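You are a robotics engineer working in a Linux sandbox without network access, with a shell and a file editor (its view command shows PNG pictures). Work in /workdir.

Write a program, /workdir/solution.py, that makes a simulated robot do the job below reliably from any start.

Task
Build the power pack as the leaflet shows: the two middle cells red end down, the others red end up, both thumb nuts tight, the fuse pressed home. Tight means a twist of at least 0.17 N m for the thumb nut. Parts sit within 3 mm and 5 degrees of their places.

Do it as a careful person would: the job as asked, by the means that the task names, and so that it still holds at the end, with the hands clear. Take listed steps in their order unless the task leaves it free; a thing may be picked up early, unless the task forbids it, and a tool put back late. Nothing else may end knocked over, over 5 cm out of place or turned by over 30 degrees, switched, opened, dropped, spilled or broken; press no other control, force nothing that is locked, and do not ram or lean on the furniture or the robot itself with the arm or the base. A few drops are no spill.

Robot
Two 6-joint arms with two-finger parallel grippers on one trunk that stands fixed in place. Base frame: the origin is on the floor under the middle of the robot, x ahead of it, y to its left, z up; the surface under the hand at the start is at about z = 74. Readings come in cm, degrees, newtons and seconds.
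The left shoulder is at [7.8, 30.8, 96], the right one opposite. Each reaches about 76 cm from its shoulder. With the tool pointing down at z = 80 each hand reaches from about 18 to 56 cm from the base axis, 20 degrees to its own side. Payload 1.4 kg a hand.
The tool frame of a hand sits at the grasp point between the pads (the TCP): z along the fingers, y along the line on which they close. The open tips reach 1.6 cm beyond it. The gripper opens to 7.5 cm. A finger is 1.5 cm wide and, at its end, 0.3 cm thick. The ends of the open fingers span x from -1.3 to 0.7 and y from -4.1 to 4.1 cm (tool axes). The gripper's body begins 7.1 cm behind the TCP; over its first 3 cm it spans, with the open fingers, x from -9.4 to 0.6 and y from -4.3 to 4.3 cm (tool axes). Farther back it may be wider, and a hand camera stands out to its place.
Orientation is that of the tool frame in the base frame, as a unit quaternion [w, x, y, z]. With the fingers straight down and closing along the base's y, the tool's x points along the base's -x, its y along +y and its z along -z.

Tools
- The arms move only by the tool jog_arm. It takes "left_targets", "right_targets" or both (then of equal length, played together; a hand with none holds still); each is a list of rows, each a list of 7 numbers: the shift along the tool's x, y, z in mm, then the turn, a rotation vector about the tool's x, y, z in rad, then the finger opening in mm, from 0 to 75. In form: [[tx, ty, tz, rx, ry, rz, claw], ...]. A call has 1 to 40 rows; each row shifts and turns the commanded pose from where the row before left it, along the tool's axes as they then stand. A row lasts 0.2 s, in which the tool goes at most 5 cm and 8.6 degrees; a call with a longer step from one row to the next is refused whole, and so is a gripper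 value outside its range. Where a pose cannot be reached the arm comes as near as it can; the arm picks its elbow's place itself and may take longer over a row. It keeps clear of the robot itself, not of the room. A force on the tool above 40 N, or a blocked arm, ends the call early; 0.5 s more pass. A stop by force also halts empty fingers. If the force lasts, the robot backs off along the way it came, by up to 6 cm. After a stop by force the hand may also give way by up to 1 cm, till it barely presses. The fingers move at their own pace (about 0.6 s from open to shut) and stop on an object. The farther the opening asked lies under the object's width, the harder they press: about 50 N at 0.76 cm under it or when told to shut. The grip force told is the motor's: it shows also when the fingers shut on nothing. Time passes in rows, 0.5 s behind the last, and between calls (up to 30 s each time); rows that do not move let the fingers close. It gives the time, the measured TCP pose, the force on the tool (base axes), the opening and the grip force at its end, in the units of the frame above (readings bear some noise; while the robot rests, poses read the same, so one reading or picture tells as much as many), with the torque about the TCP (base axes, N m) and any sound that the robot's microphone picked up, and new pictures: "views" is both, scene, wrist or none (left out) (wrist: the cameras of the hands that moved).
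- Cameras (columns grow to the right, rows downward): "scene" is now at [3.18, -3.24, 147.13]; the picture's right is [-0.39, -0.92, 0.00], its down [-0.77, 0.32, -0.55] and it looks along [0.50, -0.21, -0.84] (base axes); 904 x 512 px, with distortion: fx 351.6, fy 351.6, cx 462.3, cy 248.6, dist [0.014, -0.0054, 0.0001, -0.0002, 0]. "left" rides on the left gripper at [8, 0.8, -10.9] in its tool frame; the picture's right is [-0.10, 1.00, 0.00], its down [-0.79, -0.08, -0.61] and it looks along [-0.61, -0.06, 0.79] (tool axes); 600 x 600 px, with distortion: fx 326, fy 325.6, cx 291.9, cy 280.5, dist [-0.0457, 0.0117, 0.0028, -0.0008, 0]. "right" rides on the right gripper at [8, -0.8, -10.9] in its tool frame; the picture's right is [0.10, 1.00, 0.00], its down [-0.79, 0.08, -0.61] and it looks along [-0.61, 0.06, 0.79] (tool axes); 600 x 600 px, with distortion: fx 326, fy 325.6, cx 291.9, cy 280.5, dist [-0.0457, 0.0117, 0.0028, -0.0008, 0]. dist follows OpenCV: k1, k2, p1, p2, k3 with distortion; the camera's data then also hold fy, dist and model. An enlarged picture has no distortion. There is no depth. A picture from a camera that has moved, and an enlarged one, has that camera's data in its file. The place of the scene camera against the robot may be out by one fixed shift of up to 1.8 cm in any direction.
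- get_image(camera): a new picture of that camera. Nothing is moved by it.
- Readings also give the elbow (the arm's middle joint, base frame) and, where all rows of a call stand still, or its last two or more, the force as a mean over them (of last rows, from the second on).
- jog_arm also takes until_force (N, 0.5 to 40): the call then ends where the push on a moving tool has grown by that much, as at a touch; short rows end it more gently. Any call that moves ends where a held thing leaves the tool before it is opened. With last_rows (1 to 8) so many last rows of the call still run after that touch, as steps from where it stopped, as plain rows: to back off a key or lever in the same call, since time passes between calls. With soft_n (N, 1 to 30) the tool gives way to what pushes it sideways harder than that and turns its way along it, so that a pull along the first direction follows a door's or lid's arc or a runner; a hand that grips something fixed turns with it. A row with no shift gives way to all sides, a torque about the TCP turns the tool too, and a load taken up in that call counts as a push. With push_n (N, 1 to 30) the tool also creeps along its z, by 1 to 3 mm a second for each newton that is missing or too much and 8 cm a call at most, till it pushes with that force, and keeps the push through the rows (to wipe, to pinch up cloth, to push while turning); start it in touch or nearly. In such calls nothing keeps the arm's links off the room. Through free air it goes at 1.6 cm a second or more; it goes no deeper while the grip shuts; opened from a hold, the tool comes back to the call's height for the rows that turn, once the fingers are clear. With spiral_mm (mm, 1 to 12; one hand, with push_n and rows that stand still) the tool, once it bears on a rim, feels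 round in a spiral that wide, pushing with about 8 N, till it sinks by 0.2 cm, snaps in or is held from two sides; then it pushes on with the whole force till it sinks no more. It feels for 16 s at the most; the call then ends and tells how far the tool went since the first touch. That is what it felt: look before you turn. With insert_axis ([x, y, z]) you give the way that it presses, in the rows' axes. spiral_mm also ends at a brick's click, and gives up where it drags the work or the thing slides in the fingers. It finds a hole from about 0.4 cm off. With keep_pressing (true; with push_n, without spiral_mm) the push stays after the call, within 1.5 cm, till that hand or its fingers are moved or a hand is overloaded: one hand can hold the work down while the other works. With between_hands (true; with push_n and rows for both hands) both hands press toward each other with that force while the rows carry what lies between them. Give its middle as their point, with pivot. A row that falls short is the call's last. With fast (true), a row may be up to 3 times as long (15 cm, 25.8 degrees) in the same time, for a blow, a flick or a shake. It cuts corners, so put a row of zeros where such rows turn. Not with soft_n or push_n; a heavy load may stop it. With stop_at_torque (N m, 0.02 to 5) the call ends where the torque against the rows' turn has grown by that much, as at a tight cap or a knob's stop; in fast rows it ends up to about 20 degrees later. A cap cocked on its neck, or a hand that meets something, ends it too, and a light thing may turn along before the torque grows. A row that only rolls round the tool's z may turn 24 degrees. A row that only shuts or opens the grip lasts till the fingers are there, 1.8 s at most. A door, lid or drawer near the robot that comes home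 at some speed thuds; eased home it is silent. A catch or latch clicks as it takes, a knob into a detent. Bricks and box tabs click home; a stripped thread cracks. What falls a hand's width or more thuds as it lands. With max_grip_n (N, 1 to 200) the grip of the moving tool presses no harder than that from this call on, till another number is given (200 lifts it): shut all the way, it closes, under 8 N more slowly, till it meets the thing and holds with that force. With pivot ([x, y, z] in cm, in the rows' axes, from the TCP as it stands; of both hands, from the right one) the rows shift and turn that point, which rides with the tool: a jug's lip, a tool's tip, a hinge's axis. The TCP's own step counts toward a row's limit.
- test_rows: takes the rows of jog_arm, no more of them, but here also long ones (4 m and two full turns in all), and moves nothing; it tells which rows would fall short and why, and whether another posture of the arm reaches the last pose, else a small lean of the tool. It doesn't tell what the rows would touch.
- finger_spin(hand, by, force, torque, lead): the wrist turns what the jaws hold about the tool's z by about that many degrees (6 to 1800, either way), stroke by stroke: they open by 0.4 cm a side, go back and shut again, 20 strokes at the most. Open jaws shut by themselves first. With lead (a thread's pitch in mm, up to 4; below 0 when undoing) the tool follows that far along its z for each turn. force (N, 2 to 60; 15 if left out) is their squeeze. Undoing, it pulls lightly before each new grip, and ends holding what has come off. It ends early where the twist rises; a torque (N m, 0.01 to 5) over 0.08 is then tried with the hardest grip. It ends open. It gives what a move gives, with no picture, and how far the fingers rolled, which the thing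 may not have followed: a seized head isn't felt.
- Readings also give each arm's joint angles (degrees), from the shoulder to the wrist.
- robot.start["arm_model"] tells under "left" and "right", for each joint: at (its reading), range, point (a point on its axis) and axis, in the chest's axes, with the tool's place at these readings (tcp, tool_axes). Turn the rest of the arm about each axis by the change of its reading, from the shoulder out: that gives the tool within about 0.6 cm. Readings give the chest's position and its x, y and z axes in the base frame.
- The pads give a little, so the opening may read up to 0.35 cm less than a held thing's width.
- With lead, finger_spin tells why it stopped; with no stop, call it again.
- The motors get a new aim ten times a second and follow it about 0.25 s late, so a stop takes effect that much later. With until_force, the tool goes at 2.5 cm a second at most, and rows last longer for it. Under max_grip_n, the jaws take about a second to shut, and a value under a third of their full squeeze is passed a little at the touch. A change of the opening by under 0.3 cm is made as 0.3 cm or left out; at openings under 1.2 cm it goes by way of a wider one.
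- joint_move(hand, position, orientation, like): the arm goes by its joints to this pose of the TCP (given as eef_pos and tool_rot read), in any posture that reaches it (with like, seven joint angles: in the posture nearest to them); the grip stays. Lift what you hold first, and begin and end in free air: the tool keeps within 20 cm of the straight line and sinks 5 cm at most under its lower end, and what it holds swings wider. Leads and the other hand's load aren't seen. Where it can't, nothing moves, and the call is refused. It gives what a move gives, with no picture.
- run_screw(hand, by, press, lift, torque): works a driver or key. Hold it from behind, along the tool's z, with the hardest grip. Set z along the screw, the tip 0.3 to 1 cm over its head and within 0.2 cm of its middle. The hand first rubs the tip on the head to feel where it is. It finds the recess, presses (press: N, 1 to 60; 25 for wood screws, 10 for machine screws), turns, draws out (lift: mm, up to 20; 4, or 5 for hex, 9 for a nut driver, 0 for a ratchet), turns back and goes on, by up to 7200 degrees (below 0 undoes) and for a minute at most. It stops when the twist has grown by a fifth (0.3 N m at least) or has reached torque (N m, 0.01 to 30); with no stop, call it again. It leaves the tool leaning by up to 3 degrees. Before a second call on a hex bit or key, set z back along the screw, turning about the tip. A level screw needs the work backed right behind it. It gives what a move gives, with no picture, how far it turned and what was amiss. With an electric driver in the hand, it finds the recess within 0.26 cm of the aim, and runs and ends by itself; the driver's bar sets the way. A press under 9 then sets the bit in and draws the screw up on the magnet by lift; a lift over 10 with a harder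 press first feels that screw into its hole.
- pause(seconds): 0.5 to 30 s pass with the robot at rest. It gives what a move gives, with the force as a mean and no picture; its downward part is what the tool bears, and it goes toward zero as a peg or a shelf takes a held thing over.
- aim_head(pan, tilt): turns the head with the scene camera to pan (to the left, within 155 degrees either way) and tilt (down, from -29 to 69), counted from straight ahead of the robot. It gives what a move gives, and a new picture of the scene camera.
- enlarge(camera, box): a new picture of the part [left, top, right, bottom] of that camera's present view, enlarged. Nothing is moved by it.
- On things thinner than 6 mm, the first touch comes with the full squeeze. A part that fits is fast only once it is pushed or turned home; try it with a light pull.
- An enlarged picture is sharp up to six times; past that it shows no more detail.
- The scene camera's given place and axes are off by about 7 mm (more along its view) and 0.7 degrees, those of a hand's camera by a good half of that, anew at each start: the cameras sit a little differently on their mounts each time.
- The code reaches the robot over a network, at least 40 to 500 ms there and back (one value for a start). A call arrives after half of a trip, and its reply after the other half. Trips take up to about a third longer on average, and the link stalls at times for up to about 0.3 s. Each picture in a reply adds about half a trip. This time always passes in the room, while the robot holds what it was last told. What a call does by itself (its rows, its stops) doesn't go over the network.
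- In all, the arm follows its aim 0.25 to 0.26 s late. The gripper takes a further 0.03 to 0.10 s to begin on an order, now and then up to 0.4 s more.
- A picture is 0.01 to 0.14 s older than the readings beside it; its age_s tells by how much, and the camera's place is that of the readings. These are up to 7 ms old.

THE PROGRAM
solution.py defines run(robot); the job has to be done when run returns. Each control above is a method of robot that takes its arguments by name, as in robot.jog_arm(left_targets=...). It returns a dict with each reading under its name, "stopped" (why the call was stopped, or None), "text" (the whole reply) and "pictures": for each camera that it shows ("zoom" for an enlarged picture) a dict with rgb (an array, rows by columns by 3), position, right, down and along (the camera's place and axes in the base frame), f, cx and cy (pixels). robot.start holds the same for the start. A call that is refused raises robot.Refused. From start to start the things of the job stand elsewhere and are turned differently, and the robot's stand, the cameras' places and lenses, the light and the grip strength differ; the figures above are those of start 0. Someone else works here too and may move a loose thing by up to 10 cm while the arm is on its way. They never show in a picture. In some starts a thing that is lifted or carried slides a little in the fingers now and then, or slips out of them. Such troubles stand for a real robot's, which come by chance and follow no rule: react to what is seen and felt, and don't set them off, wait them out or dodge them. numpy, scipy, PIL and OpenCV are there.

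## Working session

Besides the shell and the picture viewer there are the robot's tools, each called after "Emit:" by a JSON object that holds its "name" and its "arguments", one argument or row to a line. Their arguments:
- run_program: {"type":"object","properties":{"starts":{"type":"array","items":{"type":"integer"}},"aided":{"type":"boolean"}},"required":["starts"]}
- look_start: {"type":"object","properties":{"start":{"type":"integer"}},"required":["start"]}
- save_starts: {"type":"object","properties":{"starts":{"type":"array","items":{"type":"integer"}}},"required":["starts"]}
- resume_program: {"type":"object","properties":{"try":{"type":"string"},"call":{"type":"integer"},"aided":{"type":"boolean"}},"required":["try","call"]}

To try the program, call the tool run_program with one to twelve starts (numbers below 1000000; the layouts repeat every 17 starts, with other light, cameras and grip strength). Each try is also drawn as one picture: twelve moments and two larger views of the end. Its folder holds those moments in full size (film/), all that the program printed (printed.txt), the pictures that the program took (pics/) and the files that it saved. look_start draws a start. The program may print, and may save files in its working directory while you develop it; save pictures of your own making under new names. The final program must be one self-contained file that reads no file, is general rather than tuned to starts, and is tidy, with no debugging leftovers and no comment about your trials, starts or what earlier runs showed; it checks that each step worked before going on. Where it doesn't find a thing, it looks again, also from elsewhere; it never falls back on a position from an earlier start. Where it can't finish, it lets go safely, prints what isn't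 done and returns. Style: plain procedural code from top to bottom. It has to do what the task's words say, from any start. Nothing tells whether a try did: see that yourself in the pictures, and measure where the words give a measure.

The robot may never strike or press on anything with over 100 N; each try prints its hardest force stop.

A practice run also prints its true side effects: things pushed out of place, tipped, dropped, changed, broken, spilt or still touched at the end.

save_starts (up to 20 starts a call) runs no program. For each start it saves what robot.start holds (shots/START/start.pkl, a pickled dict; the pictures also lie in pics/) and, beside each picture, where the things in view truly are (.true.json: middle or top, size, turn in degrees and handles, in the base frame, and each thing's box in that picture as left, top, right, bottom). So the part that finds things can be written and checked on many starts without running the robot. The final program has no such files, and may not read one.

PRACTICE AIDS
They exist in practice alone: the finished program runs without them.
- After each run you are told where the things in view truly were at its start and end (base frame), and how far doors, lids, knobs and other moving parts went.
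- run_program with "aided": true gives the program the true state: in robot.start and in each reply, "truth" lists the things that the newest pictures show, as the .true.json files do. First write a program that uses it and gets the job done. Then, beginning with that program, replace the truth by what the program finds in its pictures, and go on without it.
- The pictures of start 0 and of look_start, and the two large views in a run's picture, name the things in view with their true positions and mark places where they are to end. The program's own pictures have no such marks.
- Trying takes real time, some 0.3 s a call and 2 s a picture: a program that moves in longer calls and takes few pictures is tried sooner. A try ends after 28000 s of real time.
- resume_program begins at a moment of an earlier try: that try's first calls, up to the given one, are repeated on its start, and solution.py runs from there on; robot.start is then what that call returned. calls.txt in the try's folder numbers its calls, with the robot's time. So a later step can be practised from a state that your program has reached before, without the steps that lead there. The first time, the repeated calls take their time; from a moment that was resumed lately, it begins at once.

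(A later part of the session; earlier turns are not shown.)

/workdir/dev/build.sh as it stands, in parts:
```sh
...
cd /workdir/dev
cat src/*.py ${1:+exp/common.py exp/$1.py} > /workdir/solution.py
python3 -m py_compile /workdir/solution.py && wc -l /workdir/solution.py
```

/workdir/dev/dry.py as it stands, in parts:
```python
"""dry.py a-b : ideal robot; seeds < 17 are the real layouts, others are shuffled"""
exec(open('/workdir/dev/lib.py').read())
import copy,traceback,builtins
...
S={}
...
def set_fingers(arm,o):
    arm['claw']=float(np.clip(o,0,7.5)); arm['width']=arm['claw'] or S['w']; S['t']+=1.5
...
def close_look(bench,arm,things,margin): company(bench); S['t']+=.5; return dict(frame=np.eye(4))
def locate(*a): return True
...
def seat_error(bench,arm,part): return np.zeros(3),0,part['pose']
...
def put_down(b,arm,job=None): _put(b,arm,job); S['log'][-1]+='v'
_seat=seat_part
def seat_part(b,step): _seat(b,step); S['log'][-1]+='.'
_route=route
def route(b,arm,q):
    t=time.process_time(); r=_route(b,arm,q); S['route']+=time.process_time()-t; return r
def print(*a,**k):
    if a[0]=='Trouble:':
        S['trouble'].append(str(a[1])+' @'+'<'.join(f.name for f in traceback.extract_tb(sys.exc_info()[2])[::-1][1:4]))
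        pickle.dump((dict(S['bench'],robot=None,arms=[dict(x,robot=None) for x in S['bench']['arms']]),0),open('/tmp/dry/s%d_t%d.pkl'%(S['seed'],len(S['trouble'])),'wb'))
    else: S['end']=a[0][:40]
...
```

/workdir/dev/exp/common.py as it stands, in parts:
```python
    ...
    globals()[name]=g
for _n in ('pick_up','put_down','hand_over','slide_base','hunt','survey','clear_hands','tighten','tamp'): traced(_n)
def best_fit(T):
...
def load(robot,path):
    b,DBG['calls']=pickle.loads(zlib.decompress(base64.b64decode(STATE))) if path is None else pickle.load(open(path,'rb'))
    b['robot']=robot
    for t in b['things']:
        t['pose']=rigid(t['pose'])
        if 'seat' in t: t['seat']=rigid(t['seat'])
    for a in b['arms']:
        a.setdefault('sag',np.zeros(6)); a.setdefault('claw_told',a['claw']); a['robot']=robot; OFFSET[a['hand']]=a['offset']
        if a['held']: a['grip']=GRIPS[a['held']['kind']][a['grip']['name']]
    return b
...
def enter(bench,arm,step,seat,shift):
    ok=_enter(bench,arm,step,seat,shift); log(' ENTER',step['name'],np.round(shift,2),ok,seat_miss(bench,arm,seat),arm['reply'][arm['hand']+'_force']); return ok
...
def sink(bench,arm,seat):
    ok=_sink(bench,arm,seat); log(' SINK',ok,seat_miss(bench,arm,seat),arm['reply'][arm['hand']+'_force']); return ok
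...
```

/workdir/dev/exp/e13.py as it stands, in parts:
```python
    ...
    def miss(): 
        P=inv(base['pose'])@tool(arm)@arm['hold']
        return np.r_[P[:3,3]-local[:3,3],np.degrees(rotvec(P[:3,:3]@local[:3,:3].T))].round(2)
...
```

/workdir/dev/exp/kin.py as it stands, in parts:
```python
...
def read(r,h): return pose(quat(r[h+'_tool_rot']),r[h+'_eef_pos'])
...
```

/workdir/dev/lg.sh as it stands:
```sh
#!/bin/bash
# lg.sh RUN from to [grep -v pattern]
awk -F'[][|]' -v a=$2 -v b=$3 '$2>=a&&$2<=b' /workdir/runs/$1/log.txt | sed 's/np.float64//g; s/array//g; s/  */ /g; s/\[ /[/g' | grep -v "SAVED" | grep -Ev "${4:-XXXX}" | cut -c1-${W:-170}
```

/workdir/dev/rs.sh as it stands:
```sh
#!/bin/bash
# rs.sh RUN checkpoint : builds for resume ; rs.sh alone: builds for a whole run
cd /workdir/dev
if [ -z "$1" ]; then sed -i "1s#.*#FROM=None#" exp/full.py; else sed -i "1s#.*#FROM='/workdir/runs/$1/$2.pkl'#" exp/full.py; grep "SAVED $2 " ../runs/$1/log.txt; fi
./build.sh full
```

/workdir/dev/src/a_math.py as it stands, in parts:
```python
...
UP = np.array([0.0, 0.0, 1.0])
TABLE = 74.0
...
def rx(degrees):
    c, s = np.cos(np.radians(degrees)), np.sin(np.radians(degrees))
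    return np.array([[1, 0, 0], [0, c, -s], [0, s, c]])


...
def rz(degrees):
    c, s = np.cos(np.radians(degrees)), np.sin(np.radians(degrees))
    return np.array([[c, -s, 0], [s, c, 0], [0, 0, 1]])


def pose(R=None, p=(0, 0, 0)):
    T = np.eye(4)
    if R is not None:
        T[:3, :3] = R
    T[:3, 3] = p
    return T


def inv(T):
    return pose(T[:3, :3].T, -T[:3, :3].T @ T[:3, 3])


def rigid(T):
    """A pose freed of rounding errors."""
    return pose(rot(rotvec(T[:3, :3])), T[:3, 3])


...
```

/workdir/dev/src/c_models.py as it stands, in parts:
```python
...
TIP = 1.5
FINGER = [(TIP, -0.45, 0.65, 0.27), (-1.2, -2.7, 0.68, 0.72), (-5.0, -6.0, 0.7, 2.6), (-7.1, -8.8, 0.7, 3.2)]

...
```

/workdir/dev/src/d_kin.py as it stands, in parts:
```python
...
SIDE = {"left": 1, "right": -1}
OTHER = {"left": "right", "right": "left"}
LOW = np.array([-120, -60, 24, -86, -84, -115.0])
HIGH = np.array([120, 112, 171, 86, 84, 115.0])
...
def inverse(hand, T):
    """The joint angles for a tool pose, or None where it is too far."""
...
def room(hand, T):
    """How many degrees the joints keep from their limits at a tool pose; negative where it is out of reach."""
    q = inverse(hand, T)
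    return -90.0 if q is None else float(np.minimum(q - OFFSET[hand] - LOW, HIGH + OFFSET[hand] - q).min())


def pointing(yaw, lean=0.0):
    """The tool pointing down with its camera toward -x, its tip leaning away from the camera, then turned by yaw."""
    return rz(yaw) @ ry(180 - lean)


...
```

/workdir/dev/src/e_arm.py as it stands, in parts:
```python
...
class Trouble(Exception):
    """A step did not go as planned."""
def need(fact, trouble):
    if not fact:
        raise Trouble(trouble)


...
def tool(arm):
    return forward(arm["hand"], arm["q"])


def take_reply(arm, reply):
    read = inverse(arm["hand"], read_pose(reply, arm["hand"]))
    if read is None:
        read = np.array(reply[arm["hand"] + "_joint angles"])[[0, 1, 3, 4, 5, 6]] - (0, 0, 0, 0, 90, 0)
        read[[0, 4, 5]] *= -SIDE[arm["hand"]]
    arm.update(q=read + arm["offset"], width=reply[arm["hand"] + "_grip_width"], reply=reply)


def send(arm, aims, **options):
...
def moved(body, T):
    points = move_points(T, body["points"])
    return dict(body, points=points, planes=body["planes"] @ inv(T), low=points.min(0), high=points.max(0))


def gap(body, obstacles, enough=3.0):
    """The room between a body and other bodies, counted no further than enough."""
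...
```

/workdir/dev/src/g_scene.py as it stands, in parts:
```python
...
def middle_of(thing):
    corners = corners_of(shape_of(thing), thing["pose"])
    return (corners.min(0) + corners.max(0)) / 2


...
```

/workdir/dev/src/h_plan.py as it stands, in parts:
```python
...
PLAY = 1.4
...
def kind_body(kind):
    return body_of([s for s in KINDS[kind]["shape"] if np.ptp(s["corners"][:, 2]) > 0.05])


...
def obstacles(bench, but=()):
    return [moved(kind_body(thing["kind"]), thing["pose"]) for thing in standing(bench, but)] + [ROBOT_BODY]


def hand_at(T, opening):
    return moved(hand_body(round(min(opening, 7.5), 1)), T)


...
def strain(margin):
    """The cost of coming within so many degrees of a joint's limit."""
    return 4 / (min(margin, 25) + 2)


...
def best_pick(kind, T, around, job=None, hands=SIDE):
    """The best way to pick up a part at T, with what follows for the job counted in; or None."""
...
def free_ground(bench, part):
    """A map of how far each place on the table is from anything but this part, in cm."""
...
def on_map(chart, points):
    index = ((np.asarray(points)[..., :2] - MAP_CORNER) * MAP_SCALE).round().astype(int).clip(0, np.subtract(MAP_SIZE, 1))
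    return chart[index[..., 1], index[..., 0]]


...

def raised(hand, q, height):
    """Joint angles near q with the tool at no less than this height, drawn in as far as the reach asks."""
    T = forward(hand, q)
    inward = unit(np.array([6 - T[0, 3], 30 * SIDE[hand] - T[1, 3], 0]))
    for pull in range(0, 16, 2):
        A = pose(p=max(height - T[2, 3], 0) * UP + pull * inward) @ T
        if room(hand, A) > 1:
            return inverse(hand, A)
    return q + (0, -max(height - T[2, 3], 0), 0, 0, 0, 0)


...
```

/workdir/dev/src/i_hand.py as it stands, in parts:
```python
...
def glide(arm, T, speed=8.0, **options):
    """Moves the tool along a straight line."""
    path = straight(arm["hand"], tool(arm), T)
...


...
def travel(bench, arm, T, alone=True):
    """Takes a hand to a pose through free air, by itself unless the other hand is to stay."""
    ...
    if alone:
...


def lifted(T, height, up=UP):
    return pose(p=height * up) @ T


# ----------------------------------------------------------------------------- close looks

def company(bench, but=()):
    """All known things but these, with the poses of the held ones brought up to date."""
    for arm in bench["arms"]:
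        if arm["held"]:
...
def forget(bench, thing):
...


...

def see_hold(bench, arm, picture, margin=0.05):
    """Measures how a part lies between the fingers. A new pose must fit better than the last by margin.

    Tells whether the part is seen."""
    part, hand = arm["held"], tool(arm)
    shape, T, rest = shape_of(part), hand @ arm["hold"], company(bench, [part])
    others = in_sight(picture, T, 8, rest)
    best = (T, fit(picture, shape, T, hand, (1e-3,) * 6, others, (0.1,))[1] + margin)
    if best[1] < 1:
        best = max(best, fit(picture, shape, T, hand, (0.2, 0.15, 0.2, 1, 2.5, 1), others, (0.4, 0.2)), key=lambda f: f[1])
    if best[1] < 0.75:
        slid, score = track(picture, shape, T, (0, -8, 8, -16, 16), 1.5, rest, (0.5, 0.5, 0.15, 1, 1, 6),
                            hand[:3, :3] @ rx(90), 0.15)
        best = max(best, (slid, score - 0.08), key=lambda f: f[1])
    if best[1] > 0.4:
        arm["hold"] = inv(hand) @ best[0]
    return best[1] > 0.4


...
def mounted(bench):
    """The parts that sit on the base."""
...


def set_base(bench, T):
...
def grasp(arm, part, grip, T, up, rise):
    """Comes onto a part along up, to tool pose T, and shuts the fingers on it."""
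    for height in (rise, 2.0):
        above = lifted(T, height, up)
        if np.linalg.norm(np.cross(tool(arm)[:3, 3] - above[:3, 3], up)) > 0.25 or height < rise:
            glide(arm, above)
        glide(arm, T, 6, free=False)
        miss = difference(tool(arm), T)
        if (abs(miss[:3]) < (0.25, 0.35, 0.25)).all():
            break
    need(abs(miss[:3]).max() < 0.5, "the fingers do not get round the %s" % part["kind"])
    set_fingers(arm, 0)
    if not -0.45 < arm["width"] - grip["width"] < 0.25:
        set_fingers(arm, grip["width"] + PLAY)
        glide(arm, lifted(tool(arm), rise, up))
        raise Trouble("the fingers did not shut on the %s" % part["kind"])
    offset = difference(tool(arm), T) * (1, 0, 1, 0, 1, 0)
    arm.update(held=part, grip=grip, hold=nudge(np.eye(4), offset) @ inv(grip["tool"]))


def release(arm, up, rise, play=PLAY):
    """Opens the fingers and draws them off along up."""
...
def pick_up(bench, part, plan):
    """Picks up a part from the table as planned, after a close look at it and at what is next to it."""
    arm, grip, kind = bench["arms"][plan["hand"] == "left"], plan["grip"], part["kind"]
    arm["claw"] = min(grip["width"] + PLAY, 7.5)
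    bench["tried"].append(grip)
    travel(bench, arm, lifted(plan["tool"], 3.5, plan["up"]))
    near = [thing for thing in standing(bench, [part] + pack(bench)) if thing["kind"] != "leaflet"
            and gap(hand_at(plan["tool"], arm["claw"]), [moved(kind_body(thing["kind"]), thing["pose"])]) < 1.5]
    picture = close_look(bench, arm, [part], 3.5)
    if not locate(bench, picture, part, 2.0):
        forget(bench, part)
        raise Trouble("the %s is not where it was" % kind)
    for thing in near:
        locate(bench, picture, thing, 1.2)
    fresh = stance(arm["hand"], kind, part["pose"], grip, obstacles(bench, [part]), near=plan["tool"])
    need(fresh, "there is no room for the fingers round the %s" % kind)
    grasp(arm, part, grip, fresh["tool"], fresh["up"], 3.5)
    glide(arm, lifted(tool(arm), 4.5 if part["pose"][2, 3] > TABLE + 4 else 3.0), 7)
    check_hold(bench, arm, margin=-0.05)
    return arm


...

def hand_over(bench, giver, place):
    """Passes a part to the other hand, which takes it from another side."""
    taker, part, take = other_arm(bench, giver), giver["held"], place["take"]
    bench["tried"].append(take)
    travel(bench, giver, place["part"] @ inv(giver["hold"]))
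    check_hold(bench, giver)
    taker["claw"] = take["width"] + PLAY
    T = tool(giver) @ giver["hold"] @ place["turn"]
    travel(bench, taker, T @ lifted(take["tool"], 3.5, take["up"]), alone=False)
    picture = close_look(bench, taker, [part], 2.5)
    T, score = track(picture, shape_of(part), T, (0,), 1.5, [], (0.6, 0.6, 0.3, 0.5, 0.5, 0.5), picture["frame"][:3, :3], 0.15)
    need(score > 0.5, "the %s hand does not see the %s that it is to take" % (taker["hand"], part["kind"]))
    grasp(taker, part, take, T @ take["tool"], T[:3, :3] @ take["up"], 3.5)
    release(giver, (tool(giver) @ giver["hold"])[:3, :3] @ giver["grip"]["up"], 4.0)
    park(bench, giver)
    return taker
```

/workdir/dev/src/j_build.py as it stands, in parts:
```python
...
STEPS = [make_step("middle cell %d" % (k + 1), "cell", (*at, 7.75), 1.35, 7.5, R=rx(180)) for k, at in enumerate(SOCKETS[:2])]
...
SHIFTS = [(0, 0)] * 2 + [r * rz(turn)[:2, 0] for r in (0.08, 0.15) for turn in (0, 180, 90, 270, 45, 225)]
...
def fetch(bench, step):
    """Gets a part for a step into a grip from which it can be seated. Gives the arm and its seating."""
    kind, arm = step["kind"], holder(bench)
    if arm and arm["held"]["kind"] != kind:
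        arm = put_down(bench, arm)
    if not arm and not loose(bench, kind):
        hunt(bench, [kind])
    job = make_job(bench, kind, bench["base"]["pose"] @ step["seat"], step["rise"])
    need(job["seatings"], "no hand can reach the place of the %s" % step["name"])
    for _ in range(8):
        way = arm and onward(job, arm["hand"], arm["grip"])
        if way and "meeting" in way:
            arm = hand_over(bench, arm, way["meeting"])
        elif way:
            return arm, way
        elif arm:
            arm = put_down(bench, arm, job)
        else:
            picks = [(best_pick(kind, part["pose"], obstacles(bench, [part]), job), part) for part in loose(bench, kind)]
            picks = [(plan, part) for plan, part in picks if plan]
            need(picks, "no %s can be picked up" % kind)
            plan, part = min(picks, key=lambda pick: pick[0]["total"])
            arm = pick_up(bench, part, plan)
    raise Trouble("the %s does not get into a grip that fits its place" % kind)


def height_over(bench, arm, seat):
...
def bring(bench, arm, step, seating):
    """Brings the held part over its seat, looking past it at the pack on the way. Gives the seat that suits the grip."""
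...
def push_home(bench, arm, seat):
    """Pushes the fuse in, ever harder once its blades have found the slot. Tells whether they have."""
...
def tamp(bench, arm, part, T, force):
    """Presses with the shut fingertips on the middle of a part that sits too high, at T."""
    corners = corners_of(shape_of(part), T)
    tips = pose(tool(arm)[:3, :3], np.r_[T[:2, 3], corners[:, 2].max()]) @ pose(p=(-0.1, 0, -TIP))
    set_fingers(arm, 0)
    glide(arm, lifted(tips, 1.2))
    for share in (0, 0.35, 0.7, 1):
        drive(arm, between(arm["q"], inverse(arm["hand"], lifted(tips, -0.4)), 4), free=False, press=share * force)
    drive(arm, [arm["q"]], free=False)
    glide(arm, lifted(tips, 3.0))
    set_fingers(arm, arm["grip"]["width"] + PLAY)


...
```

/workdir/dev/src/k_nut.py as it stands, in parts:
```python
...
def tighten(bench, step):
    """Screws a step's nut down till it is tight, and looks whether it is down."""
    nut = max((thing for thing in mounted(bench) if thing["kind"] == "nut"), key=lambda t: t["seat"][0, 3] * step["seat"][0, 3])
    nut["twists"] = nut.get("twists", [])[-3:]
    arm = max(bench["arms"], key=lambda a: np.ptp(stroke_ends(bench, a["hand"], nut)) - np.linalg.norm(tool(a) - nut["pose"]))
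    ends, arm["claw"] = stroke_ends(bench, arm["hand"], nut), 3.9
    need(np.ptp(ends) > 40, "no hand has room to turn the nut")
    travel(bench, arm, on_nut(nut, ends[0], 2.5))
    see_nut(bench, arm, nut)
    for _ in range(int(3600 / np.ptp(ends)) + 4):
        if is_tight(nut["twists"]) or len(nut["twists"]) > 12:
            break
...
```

```bash
cd /workdir/dev; cat > ed.py <<'E'
def sub(f,a,b):
    f='/workdir/dev/'+(f if '/' in f or f.endswith('.py') else [x for x in __import__('glob').glob('/workdir/dev/src/%s_*.py'%f)][0][13:])
    s=open(f).read(); assert s.count(a)==1,(f,a,s.count(a)); open(f,'w').write(s.replace(a,b))
E
python3 - <<'E'
from ed import sub
sub('c','(-5.0, -6.0, 0.7, 2.6), (-7.1, -8.8, 0.7, 3.2)]','(-4.2, -5.3, 0.7, 2.1), (-7.1, -8.8, 0.7, 2.1)]')
sub('h','''def raised(hand, q, height):''','''def tips_on(R, point):
    """The tool's pose with the shut fingertips on a point."""
    return pose(R, point) @ pose(p=(-0.1, 0, -TIP))


def plan_drag(bench, part, limit):
    """A shift over the table after which a part can be picked up at a cost under limit, and a hand's pose on top of it."""
    kind, T, around, free = part["kind"], part["pose"], obstacles(bench, [part]), free_ground(bench, part)
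    body, options = moved(kind_body(kind), T), []
    for shift in (length * rz(turn)[:, 0] for length in (3, 5, 8) for turn in range(0, 360, 30)):
        if on_map(free, body["points"] + shift).min() > 1 and all(
                gap(moved(body, pose(p=share * shift)), around, 1) > min(gap(body, around, 1), 0.6) - 0.1 for share in (0.15, 0.4, 0.7)):
            pick = best_pick(kind, pose(p=shift) @ T, around)
            options += [(pick["total"] + np.linalg.norm(shift) / 10, shift)] if pick and pick["total"] < limit else []
    top = np.r_[middle_of(part)[:2], body["high"][2]]
    for _, shift in sorted(options, key=lambda option: option[0])[:4]:
        touches = []
        for hand, yaw, lean, sway in itertools.product(SIDE, range(0, 360, 30), (15, 35, -5), (0, -15, 15)):
            A = tips_on(rz(yaw) @ rx(sway) @ pointing(0, lean), top)
            poses = [pose(p=place + height * UP) @ A for place in (0, shift) for height in (0, 2.5)]
            margin = min(room(hand, P) for P in poses)
            space = min(gap(hand_at(P, 0), around, 2) for P in poses) if margin > 4 else 0
            touches += [(strain(margin) + 1 / space + (abs(lean - 15) + abs(sway)) / 50, hand, A)] if space > 0.3 else []
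        if touches:
            return (*min(touches, key=lambda touch: touch[0])[1:], shift)
    return None


def raised(hand, q, height):''')
sub('i','''def hand_over(bench, giver, place):''','''def drag(bench, part, hand, T, shift):
    """Draws a part out into the open, with the shut fingertips on top of it."""
    arm, before = bench["arms"][hand == "left"], middle_of(part)
    arm["claw"] = 3.0
    travel(bench, arm, lifted(T, 2.5))
    find_again(bench, part, close_look(bench, arm, [part], 3.5), 2.0)
    T = pose(p=(middle_of(part) - before) * (1, 1, 0)) @ T
    set_fingers(arm, 0)
    glide(arm, lifted(T, 0.8))
    glide(arm, lifted(T, -0.2), 3, free=False)
    glide(arm, lifted(pose(p=shift) @ T, -0.2), 3, free=False, press=3)
    glide(arm, lifted(tool(arm), 2.5))
    set_fingers(arm, 3.0)
    part["pose"] = pose(p=0.7 * shift) @ part["pose"]
    find_again(bench, part, close_look(bench, arm, [part], 4.5), 0.7 * np.linalg.norm(shift) + 0.5)


def hand_over(bench, giver, place):''')
sub('i','''    if not locate(bench, picture, part, 2.0):
        forget(bench, part)
        raise Trouble("the %s is not where it was" % kind)
''','''    find_again(bench, part, picture, 2.0)
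''')
sub('i','''def see_hold(bench, arm, picture''','''def find_again(bench, part, picture, reach):
    if not locate(bench, picture, part, reach):
        forget(bench, part)
        raise Trouble("the %s is not where it was" % part["kind"])


def see_hold(bench, arm, picture''')
sub('j','''            picks = [(plan, part) for plan, part in picks if plan]
            need(picks, "no %s can be picked up" % kind)
            plan, part = min(picks, key=lambda pick: pick[0]["total"])
            arm = pick_up(bench, part, plan)
''','''            need(picks, "no %s is to be found" % kind)
            plan, part = min(picks, key=lambda pick: pick[0]["total"] if pick[0] else np.inf)
            cost = plan["cost"] if plan else np.inf
            easing = cost > 2.3 and kind != "cell" and plan_drag(bench, part, cost - 1.2)
            need(plan or easing, "no %s can be picked up" % kind)
            arm = drag(bench, part, *easing) if easing else pick_up(bench, part, plan)
''')
sub('j','''    tips = pose(tool(arm)[:3, :3], np.r_[T[:2, 3], corners[:, 2].max()]) @ pose(p=(-0.1, 0, -TIP))
''','''    tips = tips_on(tool(arm)[:3, :3], np.r_[T[:2, 3], corners[:, 2].max()])
''')
sub('i','''    need(abs(miss[:3]).max() < 0.5, "the fingers''','''    need((abs(miss[:3]) < (0.6, 0.7, 0.45)).all(), "the fingers''')
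sub('dry.py','''_seat=seat_part''','''_drag=drag
def drag(b,part,hand,T,shift): _drag(b,part,hand,T,shift); part['pose']=pose(p=.3*shift)@part['pose']; S['log'].append('DRAG%s%s'%(hand[0],shift[:2].round())); S['trouble'].append('drag '+part['kind'])
_seat=seat_part''')
sub('exp/common.py',"'tighten','tamp')","'tighten','tamp','drag','renew_aim')")
E
export OMP_NUM_THREADS=1 OPENBLAS_NUM_THREADS=1; (timeout 570 python3 dry.py 9,15,36-50 > /tmp/d1.txt 2>&1 & timeout 570 python3 dry.py 51-67 > /tmp/d2.txt 2>&1; wait); cat /tmp/d1.txt /tmp/d2.txt
```

```text
9 The pack is built. cpu 19 (route 3) sim 876 room 14 20
15 The pack is built. cpu 39 (route 3) sim 994 room 12  Rce0v Lnu0v Lnu0v Rba30 [36,-2,87 a0.5] Lce0 Rce-10. Lce-10 Rce10. Rce0. Lce10. Lce0. Lce30. Lfr0. Rwi10. Rna10. Rbo10. Lnu0. (228) Lnu0. (224) DRAGr[ 3. -2.] Rfu0 Lfu10.
    T1 x1 drag fuse
36 The pack is built. cpu 26 (route 3) sim 897 room 12 22
37 The pack is built. cpu 22 (route 3) sim 888 room 10 22
38 The pack is built. cpu 38 (route 2) sim 947 room 20 24
39 The pack is built. cpu 55 (route 3) sim 1054 room 14 27
40 The pack is built. cpu 30 (route 3) sim 981 room 8 25
41 The pack is built. cpu 58 (route 4) sim 1020 room 16 27
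42 The pack is built. cpu 23 (route 3) sim 962 room 17 25
43 The pack is built. cpu 19 (route 2) sim 834 room 12 19
44 The pack is built. cpu 48 (route 2) sim 984 room 6 25
45 The pack is built. cpu 33 (route 3) sim 1010 room 11 26
46 The pack is built. cpu 38 (route 2) sim 962 room 17 25
47 The pack is built. cpu 21 (route 3) sim 893 room 12 22
48 The pack is built. cpu 21 (route 3) sim 904 room 13 21
49 The pack is built. cpu 47 (route 3) sim 1023 room 9 26
50 The pack is built. cpu 23 (route 2) sim 889 room 11 22
51 The pack is built. cpu 19 (route 3) sim 886 room 15 21
52 Not done: fit the fuse cpu 19 (route 2) sim 882 room 20  Rba10 [40,-12,161 a0.0] Lce0 Rce-10. Lce0 Rce-10. Rce0. Lce30. Lce20. Lce30. Rfr0. Rwi0. Rna0. Rbo0. Rnu0. (224) Rnu0. (228) Rfu10 Lfu20
    T1 x1 a move leaves the left arm's reach @glide<release<seat_part
    T2 x6 no fuse is to be found @fetch<seat_part<seat_part
53 The pack is built. cpu 28 (route 3) sim 888 room 12 22
54 The pack is built. cpu 23 (route 3) sim 856 room 11 21
55 The pack is built. cpu 38 (route 3) sim 1002 room 20 26
56 The pack is built. cpu 38 (route 2) sim 935 room 16 24
57 The pack is built. cpu 36 (route 3) sim 943 room 14 24
58 The pack is built. cpu 33 (route 2) sim 975 room 15 25
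59 The pack is built. cpu 23 (route 2) sim 879 room 16 22
60 The pack is built. cpu 20 (route 3) sim 867 room 11 20
61 The pack is built. cpu 45 (route 2) sim 999 room 13 27
62 The pack is built. cpu 35 (route 3) sim 977 room 10 25
63 The pack is built. cpu 22 (route 3) sim 918 room 14 23
64 The pack is built. cpu 25 (route 3) sim 893 room 12 22
65 The pack is built. cpu 22 (route 3) sim 857 room 19 19
66 The pack is built. cpu 33 (route 2) sim 956 room 13 24
67 The pack is built. cpu 21 (route 2) sim 898 room 16 22
```

```bash
cd /workdir/dev; grep -n "lifted(tool(arm)" src/*.py; sed -n '/^def seat_part/,$p' src/j_build.py
```

```text
src/i_hand.py:156:        glide(arm, lifted(tool(arm), rise, up))
src/i_hand.py:166:    glide(arm, lifted(tool(arm), rise, up), 7)
src/i_hand.py:184:    glide(arm, lifted(tool(arm), 4.5 if part["pose"][2, 3] > TABLE + 4 else 3.0), 7)
src/i_hand.py:212:    glide(arm, lifted(tool(arm), 2.5))
src/j_build.py:119:    goal = inverse(arm["hand"], lifted(tool(arm), -height_over(bench, arm, seat)))
src/j_build.py:161:        glide(arm, lifted(tool(arm), max(step["entry"] + 0.6 - height_over(bench, arm, seat), 0.8)), 4)
src/k_nut.py:110:    glide(arm, lifted(tool(arm), 2.5), 7)
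def seat_part(bench, step):
    """Fetches a step's part, puts it in its place, lets go and looks whether it sits there."""
    arm, seating = fetch(bench, step)
    part, seat = arm["held"], bring(bench, arm, step, seating)
    for shift in SHIFTS:
        entered = enter(bench, arm, step, seat, shift)
        if push_home(bench, arm, seat) if step["kind"] == "fuse" else entered and sink(bench, arm, seat):
            break
        glide(arm, lifted(tool(arm), max(step["entry"] + 0.6 - height_over(bench, arm, seat), 0.8)), 4)
    else:
        raise Trouble("the %s does not go into its place" % step["name"])
    part["seat"] = seat
    set_base(bench, bench["base"]["pose"])
    release(arm, UP, 4.0, 1.0)
    shift, tilt, T = seat_error(bench, arm, part)
    if shift[2] > 0.3 and np.hypot(*shift[:2]) < 0.35 and step["kind"] != "nut":
        tamp(bench, arm, part, T, 27 if step["kind"] == "fuse" else 5)
        shift, tilt, T = seat_error(bench, arm, part)
    if np.hypot(*shift[:2]) > 0.35 or shift[2] > 0.4 or tilt > 6:
        del part["seat"]
        part["pose"] = T
        raise Trouble("the %s does not sit right" % step["name"])
```

```bash
cd /workdir/dev; W=230 ./lg.sh 040_start37 58 84 'locate (rest|holder|board|frame|wide|narrow|fuse|nut)' | head -40; grep -h "STOP\|thud" ../runs/0[34]*/log.txt | sed 's/^[^ ]* //' | cut -c1-110 | sed 's/[0-9.]\+/N/g' | sort | uniq -c | sort -rn | head
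```

```text
[59|175] hold cell score [0.84, 0.85] change [-0. -0. -0. -0. 0. -0.] vs grip [0.05 0.04 -0. 0.1 0.51 -0.02] w 1.7
[59|175] pack score [0.87] change [0.07 0.02 0.01 0.08 -0.09 -0.2 ]
[60|178] ENTER middle cell 1 [0 0] True [0.06 0.02 0.67 0.05 0.02 -0.04] [-1.2, -0.6, -0.1]
[61|180] SINK True [0.06 0.05 -0.07 0.05 0.02 -0.04] [-1.4, -0.4, 0.8]
[64|183] pack score [0.86] change [0. 0.03 0.02 -0.03 0.07 0. ]
[64|183] SEAT cell [-0.01 0.03 0.06] tilt 0.8 [0.86, 0.98]
[64|183] == seat_part middle cell 2
[64|183] > pick_up cell right
[66|188] locate cell True [0.95] moved [-0.04 -0.17 -0.31] turn [-0.34 0.76 3.45] at [27.12 -17.07 73.88]
[68|192] grasp right cell lean -10 miss [-0.08 -0. -0.1 -0.08 -0.34 -0.3 ] w 1.7 q [25. 28. 117. 46. -4. 23.]
[69|195] STOP jog_arm stopped in row 6 (right hand): the held thing left the tool; the commanded pose is now the measured one
[70|196] TROUBLE the right hand was stopped: stopped in row 6 (right hand): the held thing left the tool; the commanded pose is now the measured one
[70|196] at move < glide < pick_up < fetch < seat_part < persist
[70|196] > clear_hands
[75|205] > survey
[80|206] locate cell True [0.95] moved [0. 0.06 -0.03] turn [0.27 0.17 0.48] at [55.07 18.7 74.16]
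[80|206] locate cell True [0.83, 0.23] moved [0.39 -0.1 -0.04] turn [-0.62 -0.01 8.62] at [38.64 11.87 74.16]
[80|206] locate cell True [0.88] moved [0.03 -0.03 -0.03] turn [-0.34 -0.04 7.92] at [43.61 14.12 74.16]
[80|206] locate cell True [0.88] moved [0.01 -0.07 -0.02] turn [-0.22 0.71 7.83] at [45.49 9.89 74.17]
[80|206] found [('cell', [27.5, -17.0, 77.4])] missing []
[80|206] > pick_up cell left
[82|214] locate cell True [0.84, 0.31] moved [0.07 -0.05 -0.1 ] turn [-0.5 1.46 3.64] at [38.33 11.92 74.09]
     16 STOP jog_arm stopped in row N (left hand): the torque grew by the amount asked; the commanded pose is now the 
      2 STOP jog_arm stopped in row N (right hand): the arm was blocked (hand on something outside); the commanded pos
      2 STOP jog_arm stopped in row N (left hand): the torque grew by the amount asked; the commanded pose is now the
      1 TEXT heard: thud, thud, thud, thud
      1 STOP jog_arm stopped in row N (right hand): the held thing left the tool; the commanded pose is now the measur
      1 STOP jog_arm stopped in row N (left hand): the force on the tool passed its limit at N N (the readings are fr
      1 SOUND thud, thud, thud, thud
```

```bash
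cd /workdir/dev; for r in 040_start34 040_start37 040_start38; do echo $r; grep -A60 "== seat_part fuse" ../runs/$r/log.txt | grep "ENTER\|SEAT\|SOUND\|tamp" | cut -c1-130; grep "ENTER fuse\|SEAT fuse" ../runs/$r/log.txt | tail -2 | cut -c1-130; done; ls ../runs/040_start37/d*.jpg | tail -1; for r in 040_start34 040_start37 040_start38; do grep SEAT ../runs/$r/log.txt | awk '{$1="";$2="";print}' | cut -c1-44 | paste -sd'|' | sed 's/  */ /g'; done
```

```text
040_start34
[548|1371]  ENTER fuse [0 0] False [-0.13  0.07  0.99 -0.04  0.42  0.24] [-9.3, 9.1, 0.7]
[551|1378] SOUND snap
[556|1386]  SEAT fuse [-0.05  0.    0.1 ] tilt 0.8 [0.72, 1.0]
[548|1371]  ENTER fuse [0 0] False [-0.13  0.07  0.99 -0.04  0.42  0.24] [-9.3, 9.1, 0.7]
[556|1386]  SEAT fuse [-0.05  0.    0.1 ] tilt 0.8 [0.72, 1.0]
040_start37
[526|1267]  ENTER fuse [0 0] False [-0.11  0.05  0.9  -0.04  0.32 -0.15] [0.0, -1.1, 2.9]
[528|1272] SOUND snap
[534|1282]  SEAT fuse [-0.05  0.01  0.11] tilt 0.5 [0.72, 1.0]
[526|1267]  ENTER fuse [0 0] False [-0.11  0.05  0.9  -0.04  0.32 -0.15] [0.0, -1.1, 2.9]
[534|1282]  SEAT fuse [-0.05  0.01  0.11] tilt 0.5 [0.72, 1.0]
040_start38
[777|1842]  ENTER fuse [0.   0.08] False [ 0.1   0.1   1.05  0.06 -0.    0.54] [-6.8, 6.7, 0.3]
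[785|1857]  SEAT fuse [ 0.12 -0.02  0.1 ] tilt 0.6 [0.72, 0.98]
../runs/040_start37/d110_534.jpg
 cell [0.04 0.01 0.07] tilt 0.5 [0.86, 0.87| cell [ 0. -0.13 0.15] tilt 0.2 [0.79, 0.96| cell [-0.11 0.05 -0.16] tilt 2.0 [0.82, 0.| cell [-0.1 -0.01 -0.21] tilt 2.3 [0.77, 0.| cell [ 0.09 -0.17 -0.28] tilt 2.4 [0.75, 0| cell [ 0.21 -0. -0.21] tilt 3.2 [0.79, 0.8| frame [-0. 0.02 -0. ] tilt 0.2 [0.71, 0.75| wide cap [ 0.01 -0. 0.03] tilt 0.5 [0.75, | narrow cap [ 0.05 0.01 -0.03] tilt 0.8 [0.| board [ 0.06 -0.01 0.03] tilt 0.7 [0.74, 0| nut [-0.09 0.04 -0.01] tilt 1.2 [0.68, 0.6| nut [0.05 0.07 0.1 ] tilt 1.5 [0.74, 0.84]| fuse [-0.05 0. 0.1 ] tilt 0.8 [0.72, 1.0]
 cell [-0.01 0.03 0.06] tilt 0.8 [0.86, 0.9| cell [ 0.02 -0.17 0.24] tilt 0.8 [0.77, 0.| cell [-0.21 -0.03 -0.17] tilt 3.2 [0.84, 0| cell [-0.2 0.04 -0.18] tilt 3.0 [0.78, 0.9| cell [-0.06 0.06 -0.25] tilt 2.1 [0.82, 0.| cell [ 0.08 -0. -0.34] tilt 2.6 [0.74, 0.9| frame [ 0. -0.03 -0.04] tilt 0.1 [0.73, 0.| wide cap [-0.03 0. 0.04] tilt 0.2 [0.79, 0| narrow cap [-0.03 -0. 0.04] tilt 1.3 [0.77| board [-0.01 -0.03 -0. ] tilt 0.7 [0.87, 0| nut [-0.03 0.05 0.15] tilt 1.0 [0.73, 0.81| nut [ 0.02 0.04 -0.03] tilt 0.2 [0.72, 0.9| fuse [-0.05 0.01 0.11] tilt 0.5 [0.72, 1.0
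 cell [-0.01 -0.03 0.09] tilt 0.5 [0.84, 1.| cell [-0.02 -0.12 -0.1 ] tilt 0.7 [0.81, 0| cell [ 0.03 -0.03 -0.3 ] tilt 2.2 [0.82, 0| cell [-0.09 -0.04 -0.31] tilt 2.7 [0.81, 0| cell [-0.07 0.02 -0.21] tilt 1.7 [0.8, 0.9| cell [ 0.11 -0.05 -0.17] tilt 2.2 [0.76, 0| frame [-0.04 0.01 -0.05] tilt 0.5 [0.79, 0| wide cap [ 0.01 -0.03 -0.02] tilt 0.8 [0.7| narrow cap [-0.04 -0.02 0.03] tilt 0.6 [0.| board [0.02 0.02 0.01] tilt 0.4 [0.74, 0.8| nut [-0.09 0.06 0.03] tilt 0.4 [0.74, 0.77| nut [0. 0.04 0.16] tilt 1.7 [0.72, 0.84]| fuse [ 0.12 -0.02 0.1 ] tilt 0.6 [0.72, 0.
```

```bash
cd /workdir/dev; f=$(ls ../runs/040_start37/d*.jpg | tail -1); python3 -c "
import cv2,sys
a=cv2.imread('$f'); print(a.shape); cv2.imwrite('a.png',a)"
```

```text
(600, 600, 3)
```

View /workdir/dev/a.png

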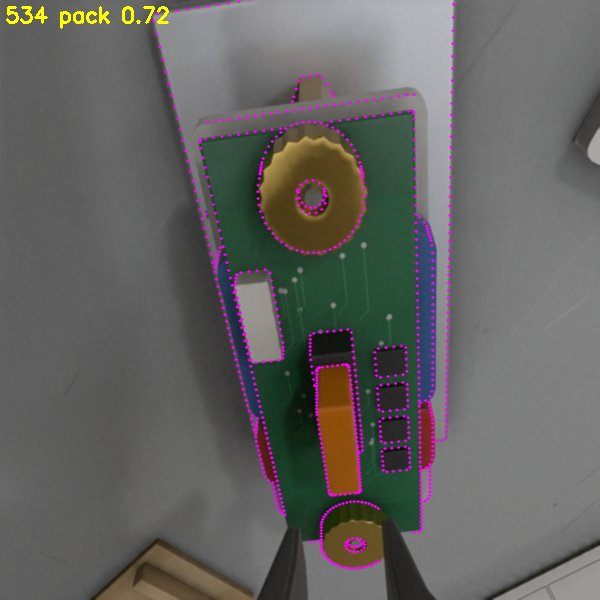

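```bash
cd /workdir/dev; python3 - <<'E'
from ed import sub
sub('d','LOW = np.array([-120, -60, 24,','LOW = np.array([-120, -60, 28,')
sub('i','''def lifted(T, height, up=UP):
    return pose(p=height * up) @ T
''','''def lifted(T, height, up=UP):
    return pose(p=height * up) @ T


def lift(arm, height, up=UP, speed=7.0):
    """Lifts the tool along up, by height or as far as the arm reaches."""
    poses = [lifted(tool(arm), share * height, up) for share in (1, 0.85, 0.7, 0.55, 0.4)]
    glide(arm, next((T for T in poses if inverse(arm["hand"], T) is not None), poses[0]), speed)
''')
sub('i','        glide(arm, lifted(tool(arm), rise, up))\n','        lift(arm, rise, up)\n')
sub('i','    glide(arm, lifted(tool(arm), rise, up), 7)\n','    lift(arm, rise, up)\n')
sub('i','glide(arm, lifted(tool(arm), 4.5 if part["pose"][2, 3] > TABLE + 4 else 3.0), 7)','lift(arm, 4.5 if part["pose"][2, 3] > TABLE + 4 else 3.0)')
sub('i','    glide(arm, lifted(tool(arm), 2.5))\n','    lift(arm, 2.5)\n')
sub('k','glide(arm, lifted(tool(arm), 2.5), 7)','lift(arm, 2.5)')
sub('e','''    arm.update(q=read + arm["offset"], width=reply[arm["hand"] + "_grip_width"], reply=reply)
''','''    arm.update(q=read + arm["offset"], width=reply[arm["hand"] + "_grip_width"], reply=reply)
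    arm["snap_heard"] = arm.get("snap_heard") or "snap" in reply["text"]
''')
f='src/j_build.py'; s=open(f).read()
s=s[:s.index('def seat_part(')]+'''def place_part(bench, step):
    """Fetches a step's part, puts it in its place and lets go."""
    arm, seating = fetch(bench, step)
    part, seat = arm["held"], bring(bench, arm, step, seating)
    arm["snap_heard"] = False
    for shift in SHIFTS:
        entered = enter(bench, arm, step, seat, shift)
        if push_home(bench, arm, seat) if step["kind"] == "fuse" else entered and sink(bench, arm, seat):
            break
        lift(arm, max(step["entry"] + 0.6 - height_over(bench, arm, seat), 0.8), speed=4)
    else:
        raise Trouble("the %s does not go into its place" % step["name"])
    part.update(seat=seat, step=step["name"], hand=arm["hand"], placed_from=inv(bench["base"]["pose"]) @ tool(arm))
    set_base(bench, bench["base"]["pose"])
    release(arm, UP, 4.0, 1.0)


def part_of(bench, step):
    """The part that has been put in the place of a step, or None."""
    return next((thing for thing in mounted(bench) if thing["step"] == step["name"]), None)


def seat_part(bench, step):
    """Puts a step's part in its place unless it is there, and looks whether it sits right."""
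    was_there = part_of(bench, step)
    if not was_there:
        place_part(bench, step)
    part = part_of(bench, step)
    arm = bench["arms"][part["hand"] == "left"]
    if was_there:
        arm["claw"] = 7.5
        travel(bench, arm, lifted(bench["base"]["pose"] @ part["placed_from"], min(step["rise"], 4.0)))
    shift, tilt, T = seat_error(bench, arm, part)
    slack, is_fuse = 0.55 if step["kind"] == "cell" else 0.3, step["kind"] == "fuse"
    if (shift[2] > slack or is_fuse and not arm["snap_heard"]) and np.hypot(*shift[:2]) < slack and step["kind"] != "nut":
        tamp(bench, arm, part, T, 27 if is_fuse else 5)
        shift, tilt, T = seat_error(bench, arm, part)
    if np.hypot(*shift[:2]) > slack + 0.05 or shift[2] > slack + 0.1 or tilt > 6:
        del part["seat"]
        part["pose"] = T
        raise Trouble("the %s does not sit right" % step["name"])
'''
open(f,'w').write(s)
sub('j','''    set_fingers(arm, 0)
    glide(arm, lifted(tips, 1.2))''','''    opening = arm["claw"]
    set_fingers(arm, 0)
    glide(arm, lifted(tips, 1.2))''')
sub('j','''    glide(arm, lifted(tips, 3.0))
    set_fingers(arm, arm["grip"]["width"] + PLAY)''','''    lift(arm, 3.0)
    set_fingers(arm, opening)''')
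sub('k','''    nut = max((thing for thing in mounted(bench) if thing["kind"] == "nut"), key=lambda t: t["seat"][0, 3] * step["seat"][0, 3])
''','''    if not part_of(bench, step):
        seat_part(bench, step)
    nut = part_of(bench, step)
''')
sub('dry.py',"def seat_part(b,step): _seat(b,step)","def seat_part(b,step):\n    for a in b['arms']: a['snap_heard']=True\n    _seat(b,step)")
sub('exp/common.py',"        if 'seat' in t: t['seat']=rigid(t['seat'])\n","        if 'seat' in t: t['seat']=rigid(t['seat']); t.setdefault('step',min(STEPS,key=lambda s:np.linalg.norm((s['seat']-t['seat'])[:3,3])+99*(s['kind']!=t['kind']))['name'])\n")
E
grep -n "see_nut" -A3 src/k_nut.py | head -5; export OMP_NUM_THREADS=1 OPENBLAS_NUM_THREADS=1; (timeout 300 python3 dry.py 52,14 > /tmp/d1.txt 2>&1 & timeout 300 python3 dry.py 15 > /tmp/d2.txt 2>&1; wait); cat /tmp/d1.txt /tmp/d2.txt; ./rs.sh
```

```text
43:def see_nut(bench, arm, nut, swung=0):
44-    """Measures the pose of the pack, which may have swung round the nut by so many degrees, and the nut's height on its rod."""
45-    picture, shape = close_look(bench, arm, [bench["base"], nut], 0.7), pack_shape(bench)
46-    fits, others = [], in_sight(picture, nut["pose"], 15, company(bench, pack(bench)))
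--
52 The pack is built. cpu 17 (route 2) sim 887 room 20 21
14 The pack is built. cpu 18 (route 3) sim 896 room 15 20
15 The pack is built. cpu 35 (route 3) sim 1015 room 12  Rce0v Lnu0v Lnu0v Rba30 [36,-2,87 a0.5] Lce0 Rce-10. Lce-10 Rce10. Rce0. Lce10. Lce0. Lce30. Lfr0. Rwi10. Rna10. Rbo10. Lnu0. (228) Lnu0. (224) DRAGr[ 3. -2.] Rfu10 Lfu10.
    T1 x1 drag fuse
2388 /workdir/solution.py
```

Emit:
{"name": "run_program", "arguments": {
  "starts": [56,49,48,43]
}}

```text
start 56: the program ran to its end; ended at 1348 s after 584 calls; force stops 0; side effects: none; picture: runs/043_start56/film.png
truly, at the start (base frame, cm): pack base middle [59.9, -2.5, 78.9], turned -84.0 degrees; cell middle [64.8, 15.1, 77.2], turned -48.0 degrees; cell middle [60.2, 14.7, 77.2], turned -79.0 degrees; cell middle [54.9, 12.1, 77.6], turned -90.0 degrees; cell middle [40.7, 24.1, 77.2], turned 64.0 degrees; cell middle [49.5, 16.7, 77.6], turned -90.0 degrees; cell middle [34.2, 7.6, 77.2], turned 117.0 degrees; spacer frame middle [34.4, 18.6, 74.4], turned 93.0 degrees; wide contact cap middle [40.8, -28.7, 74.6], turned -71.0 degrees; narrow contact cap middle [54.2, -36.0, 74.6], turned 173.0 degrees; protection board middle [41.7, 9.5, 75.4], turned 76.0 degrees; thumb nut middle [43.4, -10.7, 74.7], turned -44.0 degrees; thumb nut middle [41.1, -15.8, 74.7], turned -126.0 degrees; fuse middle [34.0, -13.0, 74.4], turned -175.0 degrees; blue plug middle [38.1, 41.5, 74.6], turned -90.0 degrees; white plug middle [37.9, 37.0, 74.6], turned -90.0 degrees
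truly, at the end (base frame, cm): pack base middle [40.5, -3.6, 78.9], turned -79.0 degrees; cell middle [39.3, -6.6, 78.5], turned -101.0 degrees; cell middle [38.3, -1.3, 78.5], turned -129.0 degrees; cell middle [42.1, -3.3, 78.5], turned 105.0 degrees; cell middle [41.6, -0.6, 78.5], turned 179.0 degrees; cell middle [38.8, -4.0, 78.5], turned -128.0 degrees; spacer frame middle [40.4, -3.6, 80.6], turned 101.0 degrees; wide contact cap middle [40.2, -2.3, 81.7], turned 101.0 degrees; narrow contact cap middle [41.0, -6.3, 81.7], turned -79.0 degrees; protection board middle [40.4, -3.6, 82.4], turned -79.0 degrees; thumb nut middle [39.4, 1.9, 83.3], turned -116.0 degrees; thumb nut middle [41.5, -9.1, 83.3], turned -153.0 degrees; fuse middle [40.4, -3.7, 84.3], turned 100.0 degrees; blue plug middle [38.1, 41.5, 74.6], turned -90.0 degrees; white plug middle [37.9, 37.0, 74.6], turned -90.0 degrees; purple plug middle [38.2, 32.5, 74.5], turned -90.0 degrees
The pack is built.

start 49: the program ran to its end; ended at 1495 s after 685 calls; force stops 0; side effects: none; picture: runs/043_start49/film.png
truly, at the start (base frame, cm): pack base middle [59.4, -2.3, 78.9], turned 86.0 degrees; cell middle [64.8, 12.4, 77.2], turned -142.0 degrees; cell middle [56.6, 16.4, 77.6], turned -109.0 degrees; cell middle [55.1, 12.0, 77.6], turned -109.0 degrees; cell middle [52.9, 22.5, 77.6], turned -109.0 degrees; cell middle [51.4, 18.1, 77.6], turned -109.0 degrees; cell middle [37.8, -7.4, 77.2], turned -51.0 degrees; spacer frame middle [41.4, 16.1, 74.4], turned -88.0 degrees; wide contact cap middle [37.5, -16.1, 74.6], turned -53.0 degrees; narrow contact cap middle [37.6, -23.7, 74.6], turned 103.0 degrees; protection board middle [50.4, -39.9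, 75.4], turned -39.0 degrees; thumb nut middle [49.6, 2.5, 74.7], turned -15.0 degrees; thumb nut middle [44.9, 3.9, 74.7], turned -62.0 degrees; fuse middle [53.4, -14.6, 74.6], turned 14.0 degrees; blue plug middle [38.1, 41.5, 74.6], turned -90.0 degrees; white plug middle [37.9, 37.0, 74.6], turned -90.0 degrees
truly, at the end (base frame, cm): pack base middle [40.4, 2.3, 78.9], turned 65.0 degrees; cell middle [40.0, 5.4, 78.5], turned -166.0 degrees; cell middle [40.9, -0.9, 78.5], turned -134.0 degrees; cell middle [37.8, 0.6, 78.5], turned -93.0 degrees; cell middle [38.9, 3.0, 78.5], turned -75.0 degrees; spacer frame middle [40.4, 2.3, 80.6], turned -115.0 degrees; wide contact cap middle [39.9, 1.1, 81.7], turned 64.0 degrees; narrow contact cap middle [41.6, 4.7, 81.7], turned 64.0 degrees; protection board middle [40.4, 2.2, 82.4], turned 65.0 degrees; thumb nut middle [38.0, -2.8, 83.3], turned -7.0 degrees; thumb nut middle [42.9, 7.3, 83.3], turned -163.0 degrees; fuse middle [40.4, 2.2, 84.3], turned -117.0 degrees; blue plug middle [38.1, 41.5, 74.6], turned -90.0 degrees; white plug middle [37.9, 37.0, 74.6], turned -90.0 degrees; purple plug middle [38.2, 32.5, 74.5], turned -90.0 degrees; pink plug middle [38.2, 28.0, 74.5], turned -90.0 degrees
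[428] T: there is no room for the fingers round the cell
[556] T: there is no room for the fingers round the cell
The pack is built.

start 48: the program ran to its end; ended at 1473 s after 652 calls; force stops 0; side effects: none; picture: runs/043_start48/film.png
truly, at the start (base frame, cm): pack base middle [34.4, -0.1, 78.9], turned -90.0 degrees; cell middle [47.2, 15.1, 77.2], turned -154.0 degrees; cell middle [43.3, 15.0, 77.2], turned -141.0 degrees; cell middle [46.4, 4.1, 77.2], turned 58.0 degrees; cell middle [34.7, 21.7, 77.6], turned -90.0 degrees; cell middle [34.7, 17.1, 77.6], turned -90.0 degrees; cell middle [34.7, 12.5, 77.6], turned -90.0 degrees; spacer frame middle [22.6, 15.0, 74.4], turned -74.0 degrees; wide contact cap middle [37.4, -33.6, 74.6], turned 98.0 degrees; narrow contact cap middle [45.1, -4.2, 74.6], turned -157.0 degrees; protection board middle [34.6, -20.3, 76.2], turned -31.0 degrees; thumb nut middle [21.2, -2.6, 74.7], turned -70.0 degrees; thumb nut middle [23.1, -7.1, 74.7], turned -83.0 degrees; fuse middle [22.2, -30.8, 74.4], turned -86.0 degrees; board rest middle [32.8, -19.5, 75.0], turned -101.0 degrees; cell holder middle [37.4, 17.1, 74.8], turned -90.0 degrees
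truly, at the end (base frame, cm): pack base middle [34.8, 0.2, 78.9], turned -95.0 degrees; cell middle [33.4, 3.0, 78.5], turned 171.0 degrees; cell middle [36.7, 2.7, 78.5], turned 124.0 degrees; cell middle [32.9, -2.4, 78.5], turned -155.0 degrees; cell middle [36.5, 0.0, 78.5], turned 25.0 degrees; cell middle [36.3, -2.7, 78.5], turned 135.0 degrees; cell middle [33.1, 0.3, 78.5], turned -62.0 degrees; spacer frame middle [34.8, 0.1, 80.6], turned -96.0 degrees; wide contact cap middle [34.9, 1.5, 81.7], turned -95.0 degrees; narrow contact cap middle [34.6, -2.6, 81.7], turned -95.0 degrees; protection board middle [34.8, 0.2, 82.4], turned -95.0 degrees; thumb nut middle [34.3, -5.4, 83.3], turned -108.0 degrees; thumb nut middle [35.3, 5.7, 83.3], turned 19.0 degrees; fuse middle [34.8, 0.1, 84.3], turned 84.0 degrees; blue plug middle [23.1, 41.5, 74.6], turned -90.0 degrees; white plug middle [22.9, 37.0, 74.6], turned -90.0 degrees
[1002] T: there is no room for the fingers round the nut
[1026] T: the nut is not where it was
[1353] T: there is no room for the fingers round the fuse
The pack is built.

start 43: the program ran to its end; ended at 1302 s after 534 calls; force stops 0; side effects: none; picture: runs/043_start43/film.png
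truly, at the start (base frame, cm): pack base middle [36.7, -3.4, 78.9], turned -87.0 degrees; cell middle [38.5, 26.1, 77.2], turned 122.0 degrees; cell middle [44.0, 13.4, 77.6], turned -102.0 degrees; cell middle [43.1, 8.9, 77.6], turned -102.0 degrees; cell middle [39.7, 19.0, 77.6], turned -102.0 degrees; cell middle [38.7, 14.5, 77.6], turned -102.0 degrees; cell middle [25.5, -0.2, 77.2], turned 32.0 degrees; spacer frame middle [23.7, 17.6, 74.4], turned -92.0 degrees; wide contact cap middle [47.0, -7.0, 74.6], turned 167.0 degrees; narrow contact cap middle [29.0, -15.9, 74.6], turned 83.0 degrees; protection board middle [35.0, -40.3, 75.4], turned -60.0 degrees; thumb nut middle [20.6, 3.2, 74.7], turned -110.0 degrees; thumb nut middle [30.3, -27.0, 74.7], turned 180.0 degrees; fuse middle [47.7, -25.0, 74.4], turned -97.0 degrees; board rest middle [37.2, -22.2, 75.0], turned -90.0 degrees; blue plug middle [23.1, 41.5, 74.6], turned -90.0 degrees
truly, at the end (base frame, cm): pack base middle [34.8, -3.0, 78.9], turned -114.0 degrees; cell middle [36.4, -3.8, 78.5], turned -149.0 degrees; cell middle [35.3, -6.2, 78.5], turned -171.0 degrees; cell middle [34.4, 0.1, 78.5], turned 141.0 degrees; cell middle [32.2, -4.8, 78.5], turned 152.0 degrees; cell middle [33.3, -2.3, 78.5], turned 169.0 degrees; spacer frame middle [34.9, -3.1, 80.6], turned -114.0 degrees; wide contact cap middle [35.4, -1.8, 81.7], turned -114.0 degrees; narrow contact cap middle [33.7, -5.5, 81.7], turned 66.0 degrees; protection board middle [34.9, -3.1, 82.4], turned -114.0 degrees; thumb nut middle [32.5, -8.2, 83.3], turned 128.0 degrees; thumb nut middle [37.1, 2.1, 83.3], turned -173.0 degrees; fuse middle [34.8, -3.2, 84.3], turned -115.0 degrees; blue plug middle [23.1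, 41.5, 74.6], turned -90.0 degrees; white plug middle [22.9, 37.0, 74.6], turned -90.0 degrees; purple plug middle [23.2, 32.5, 74.5], turned -90.0 degrees
The pack is built.
```

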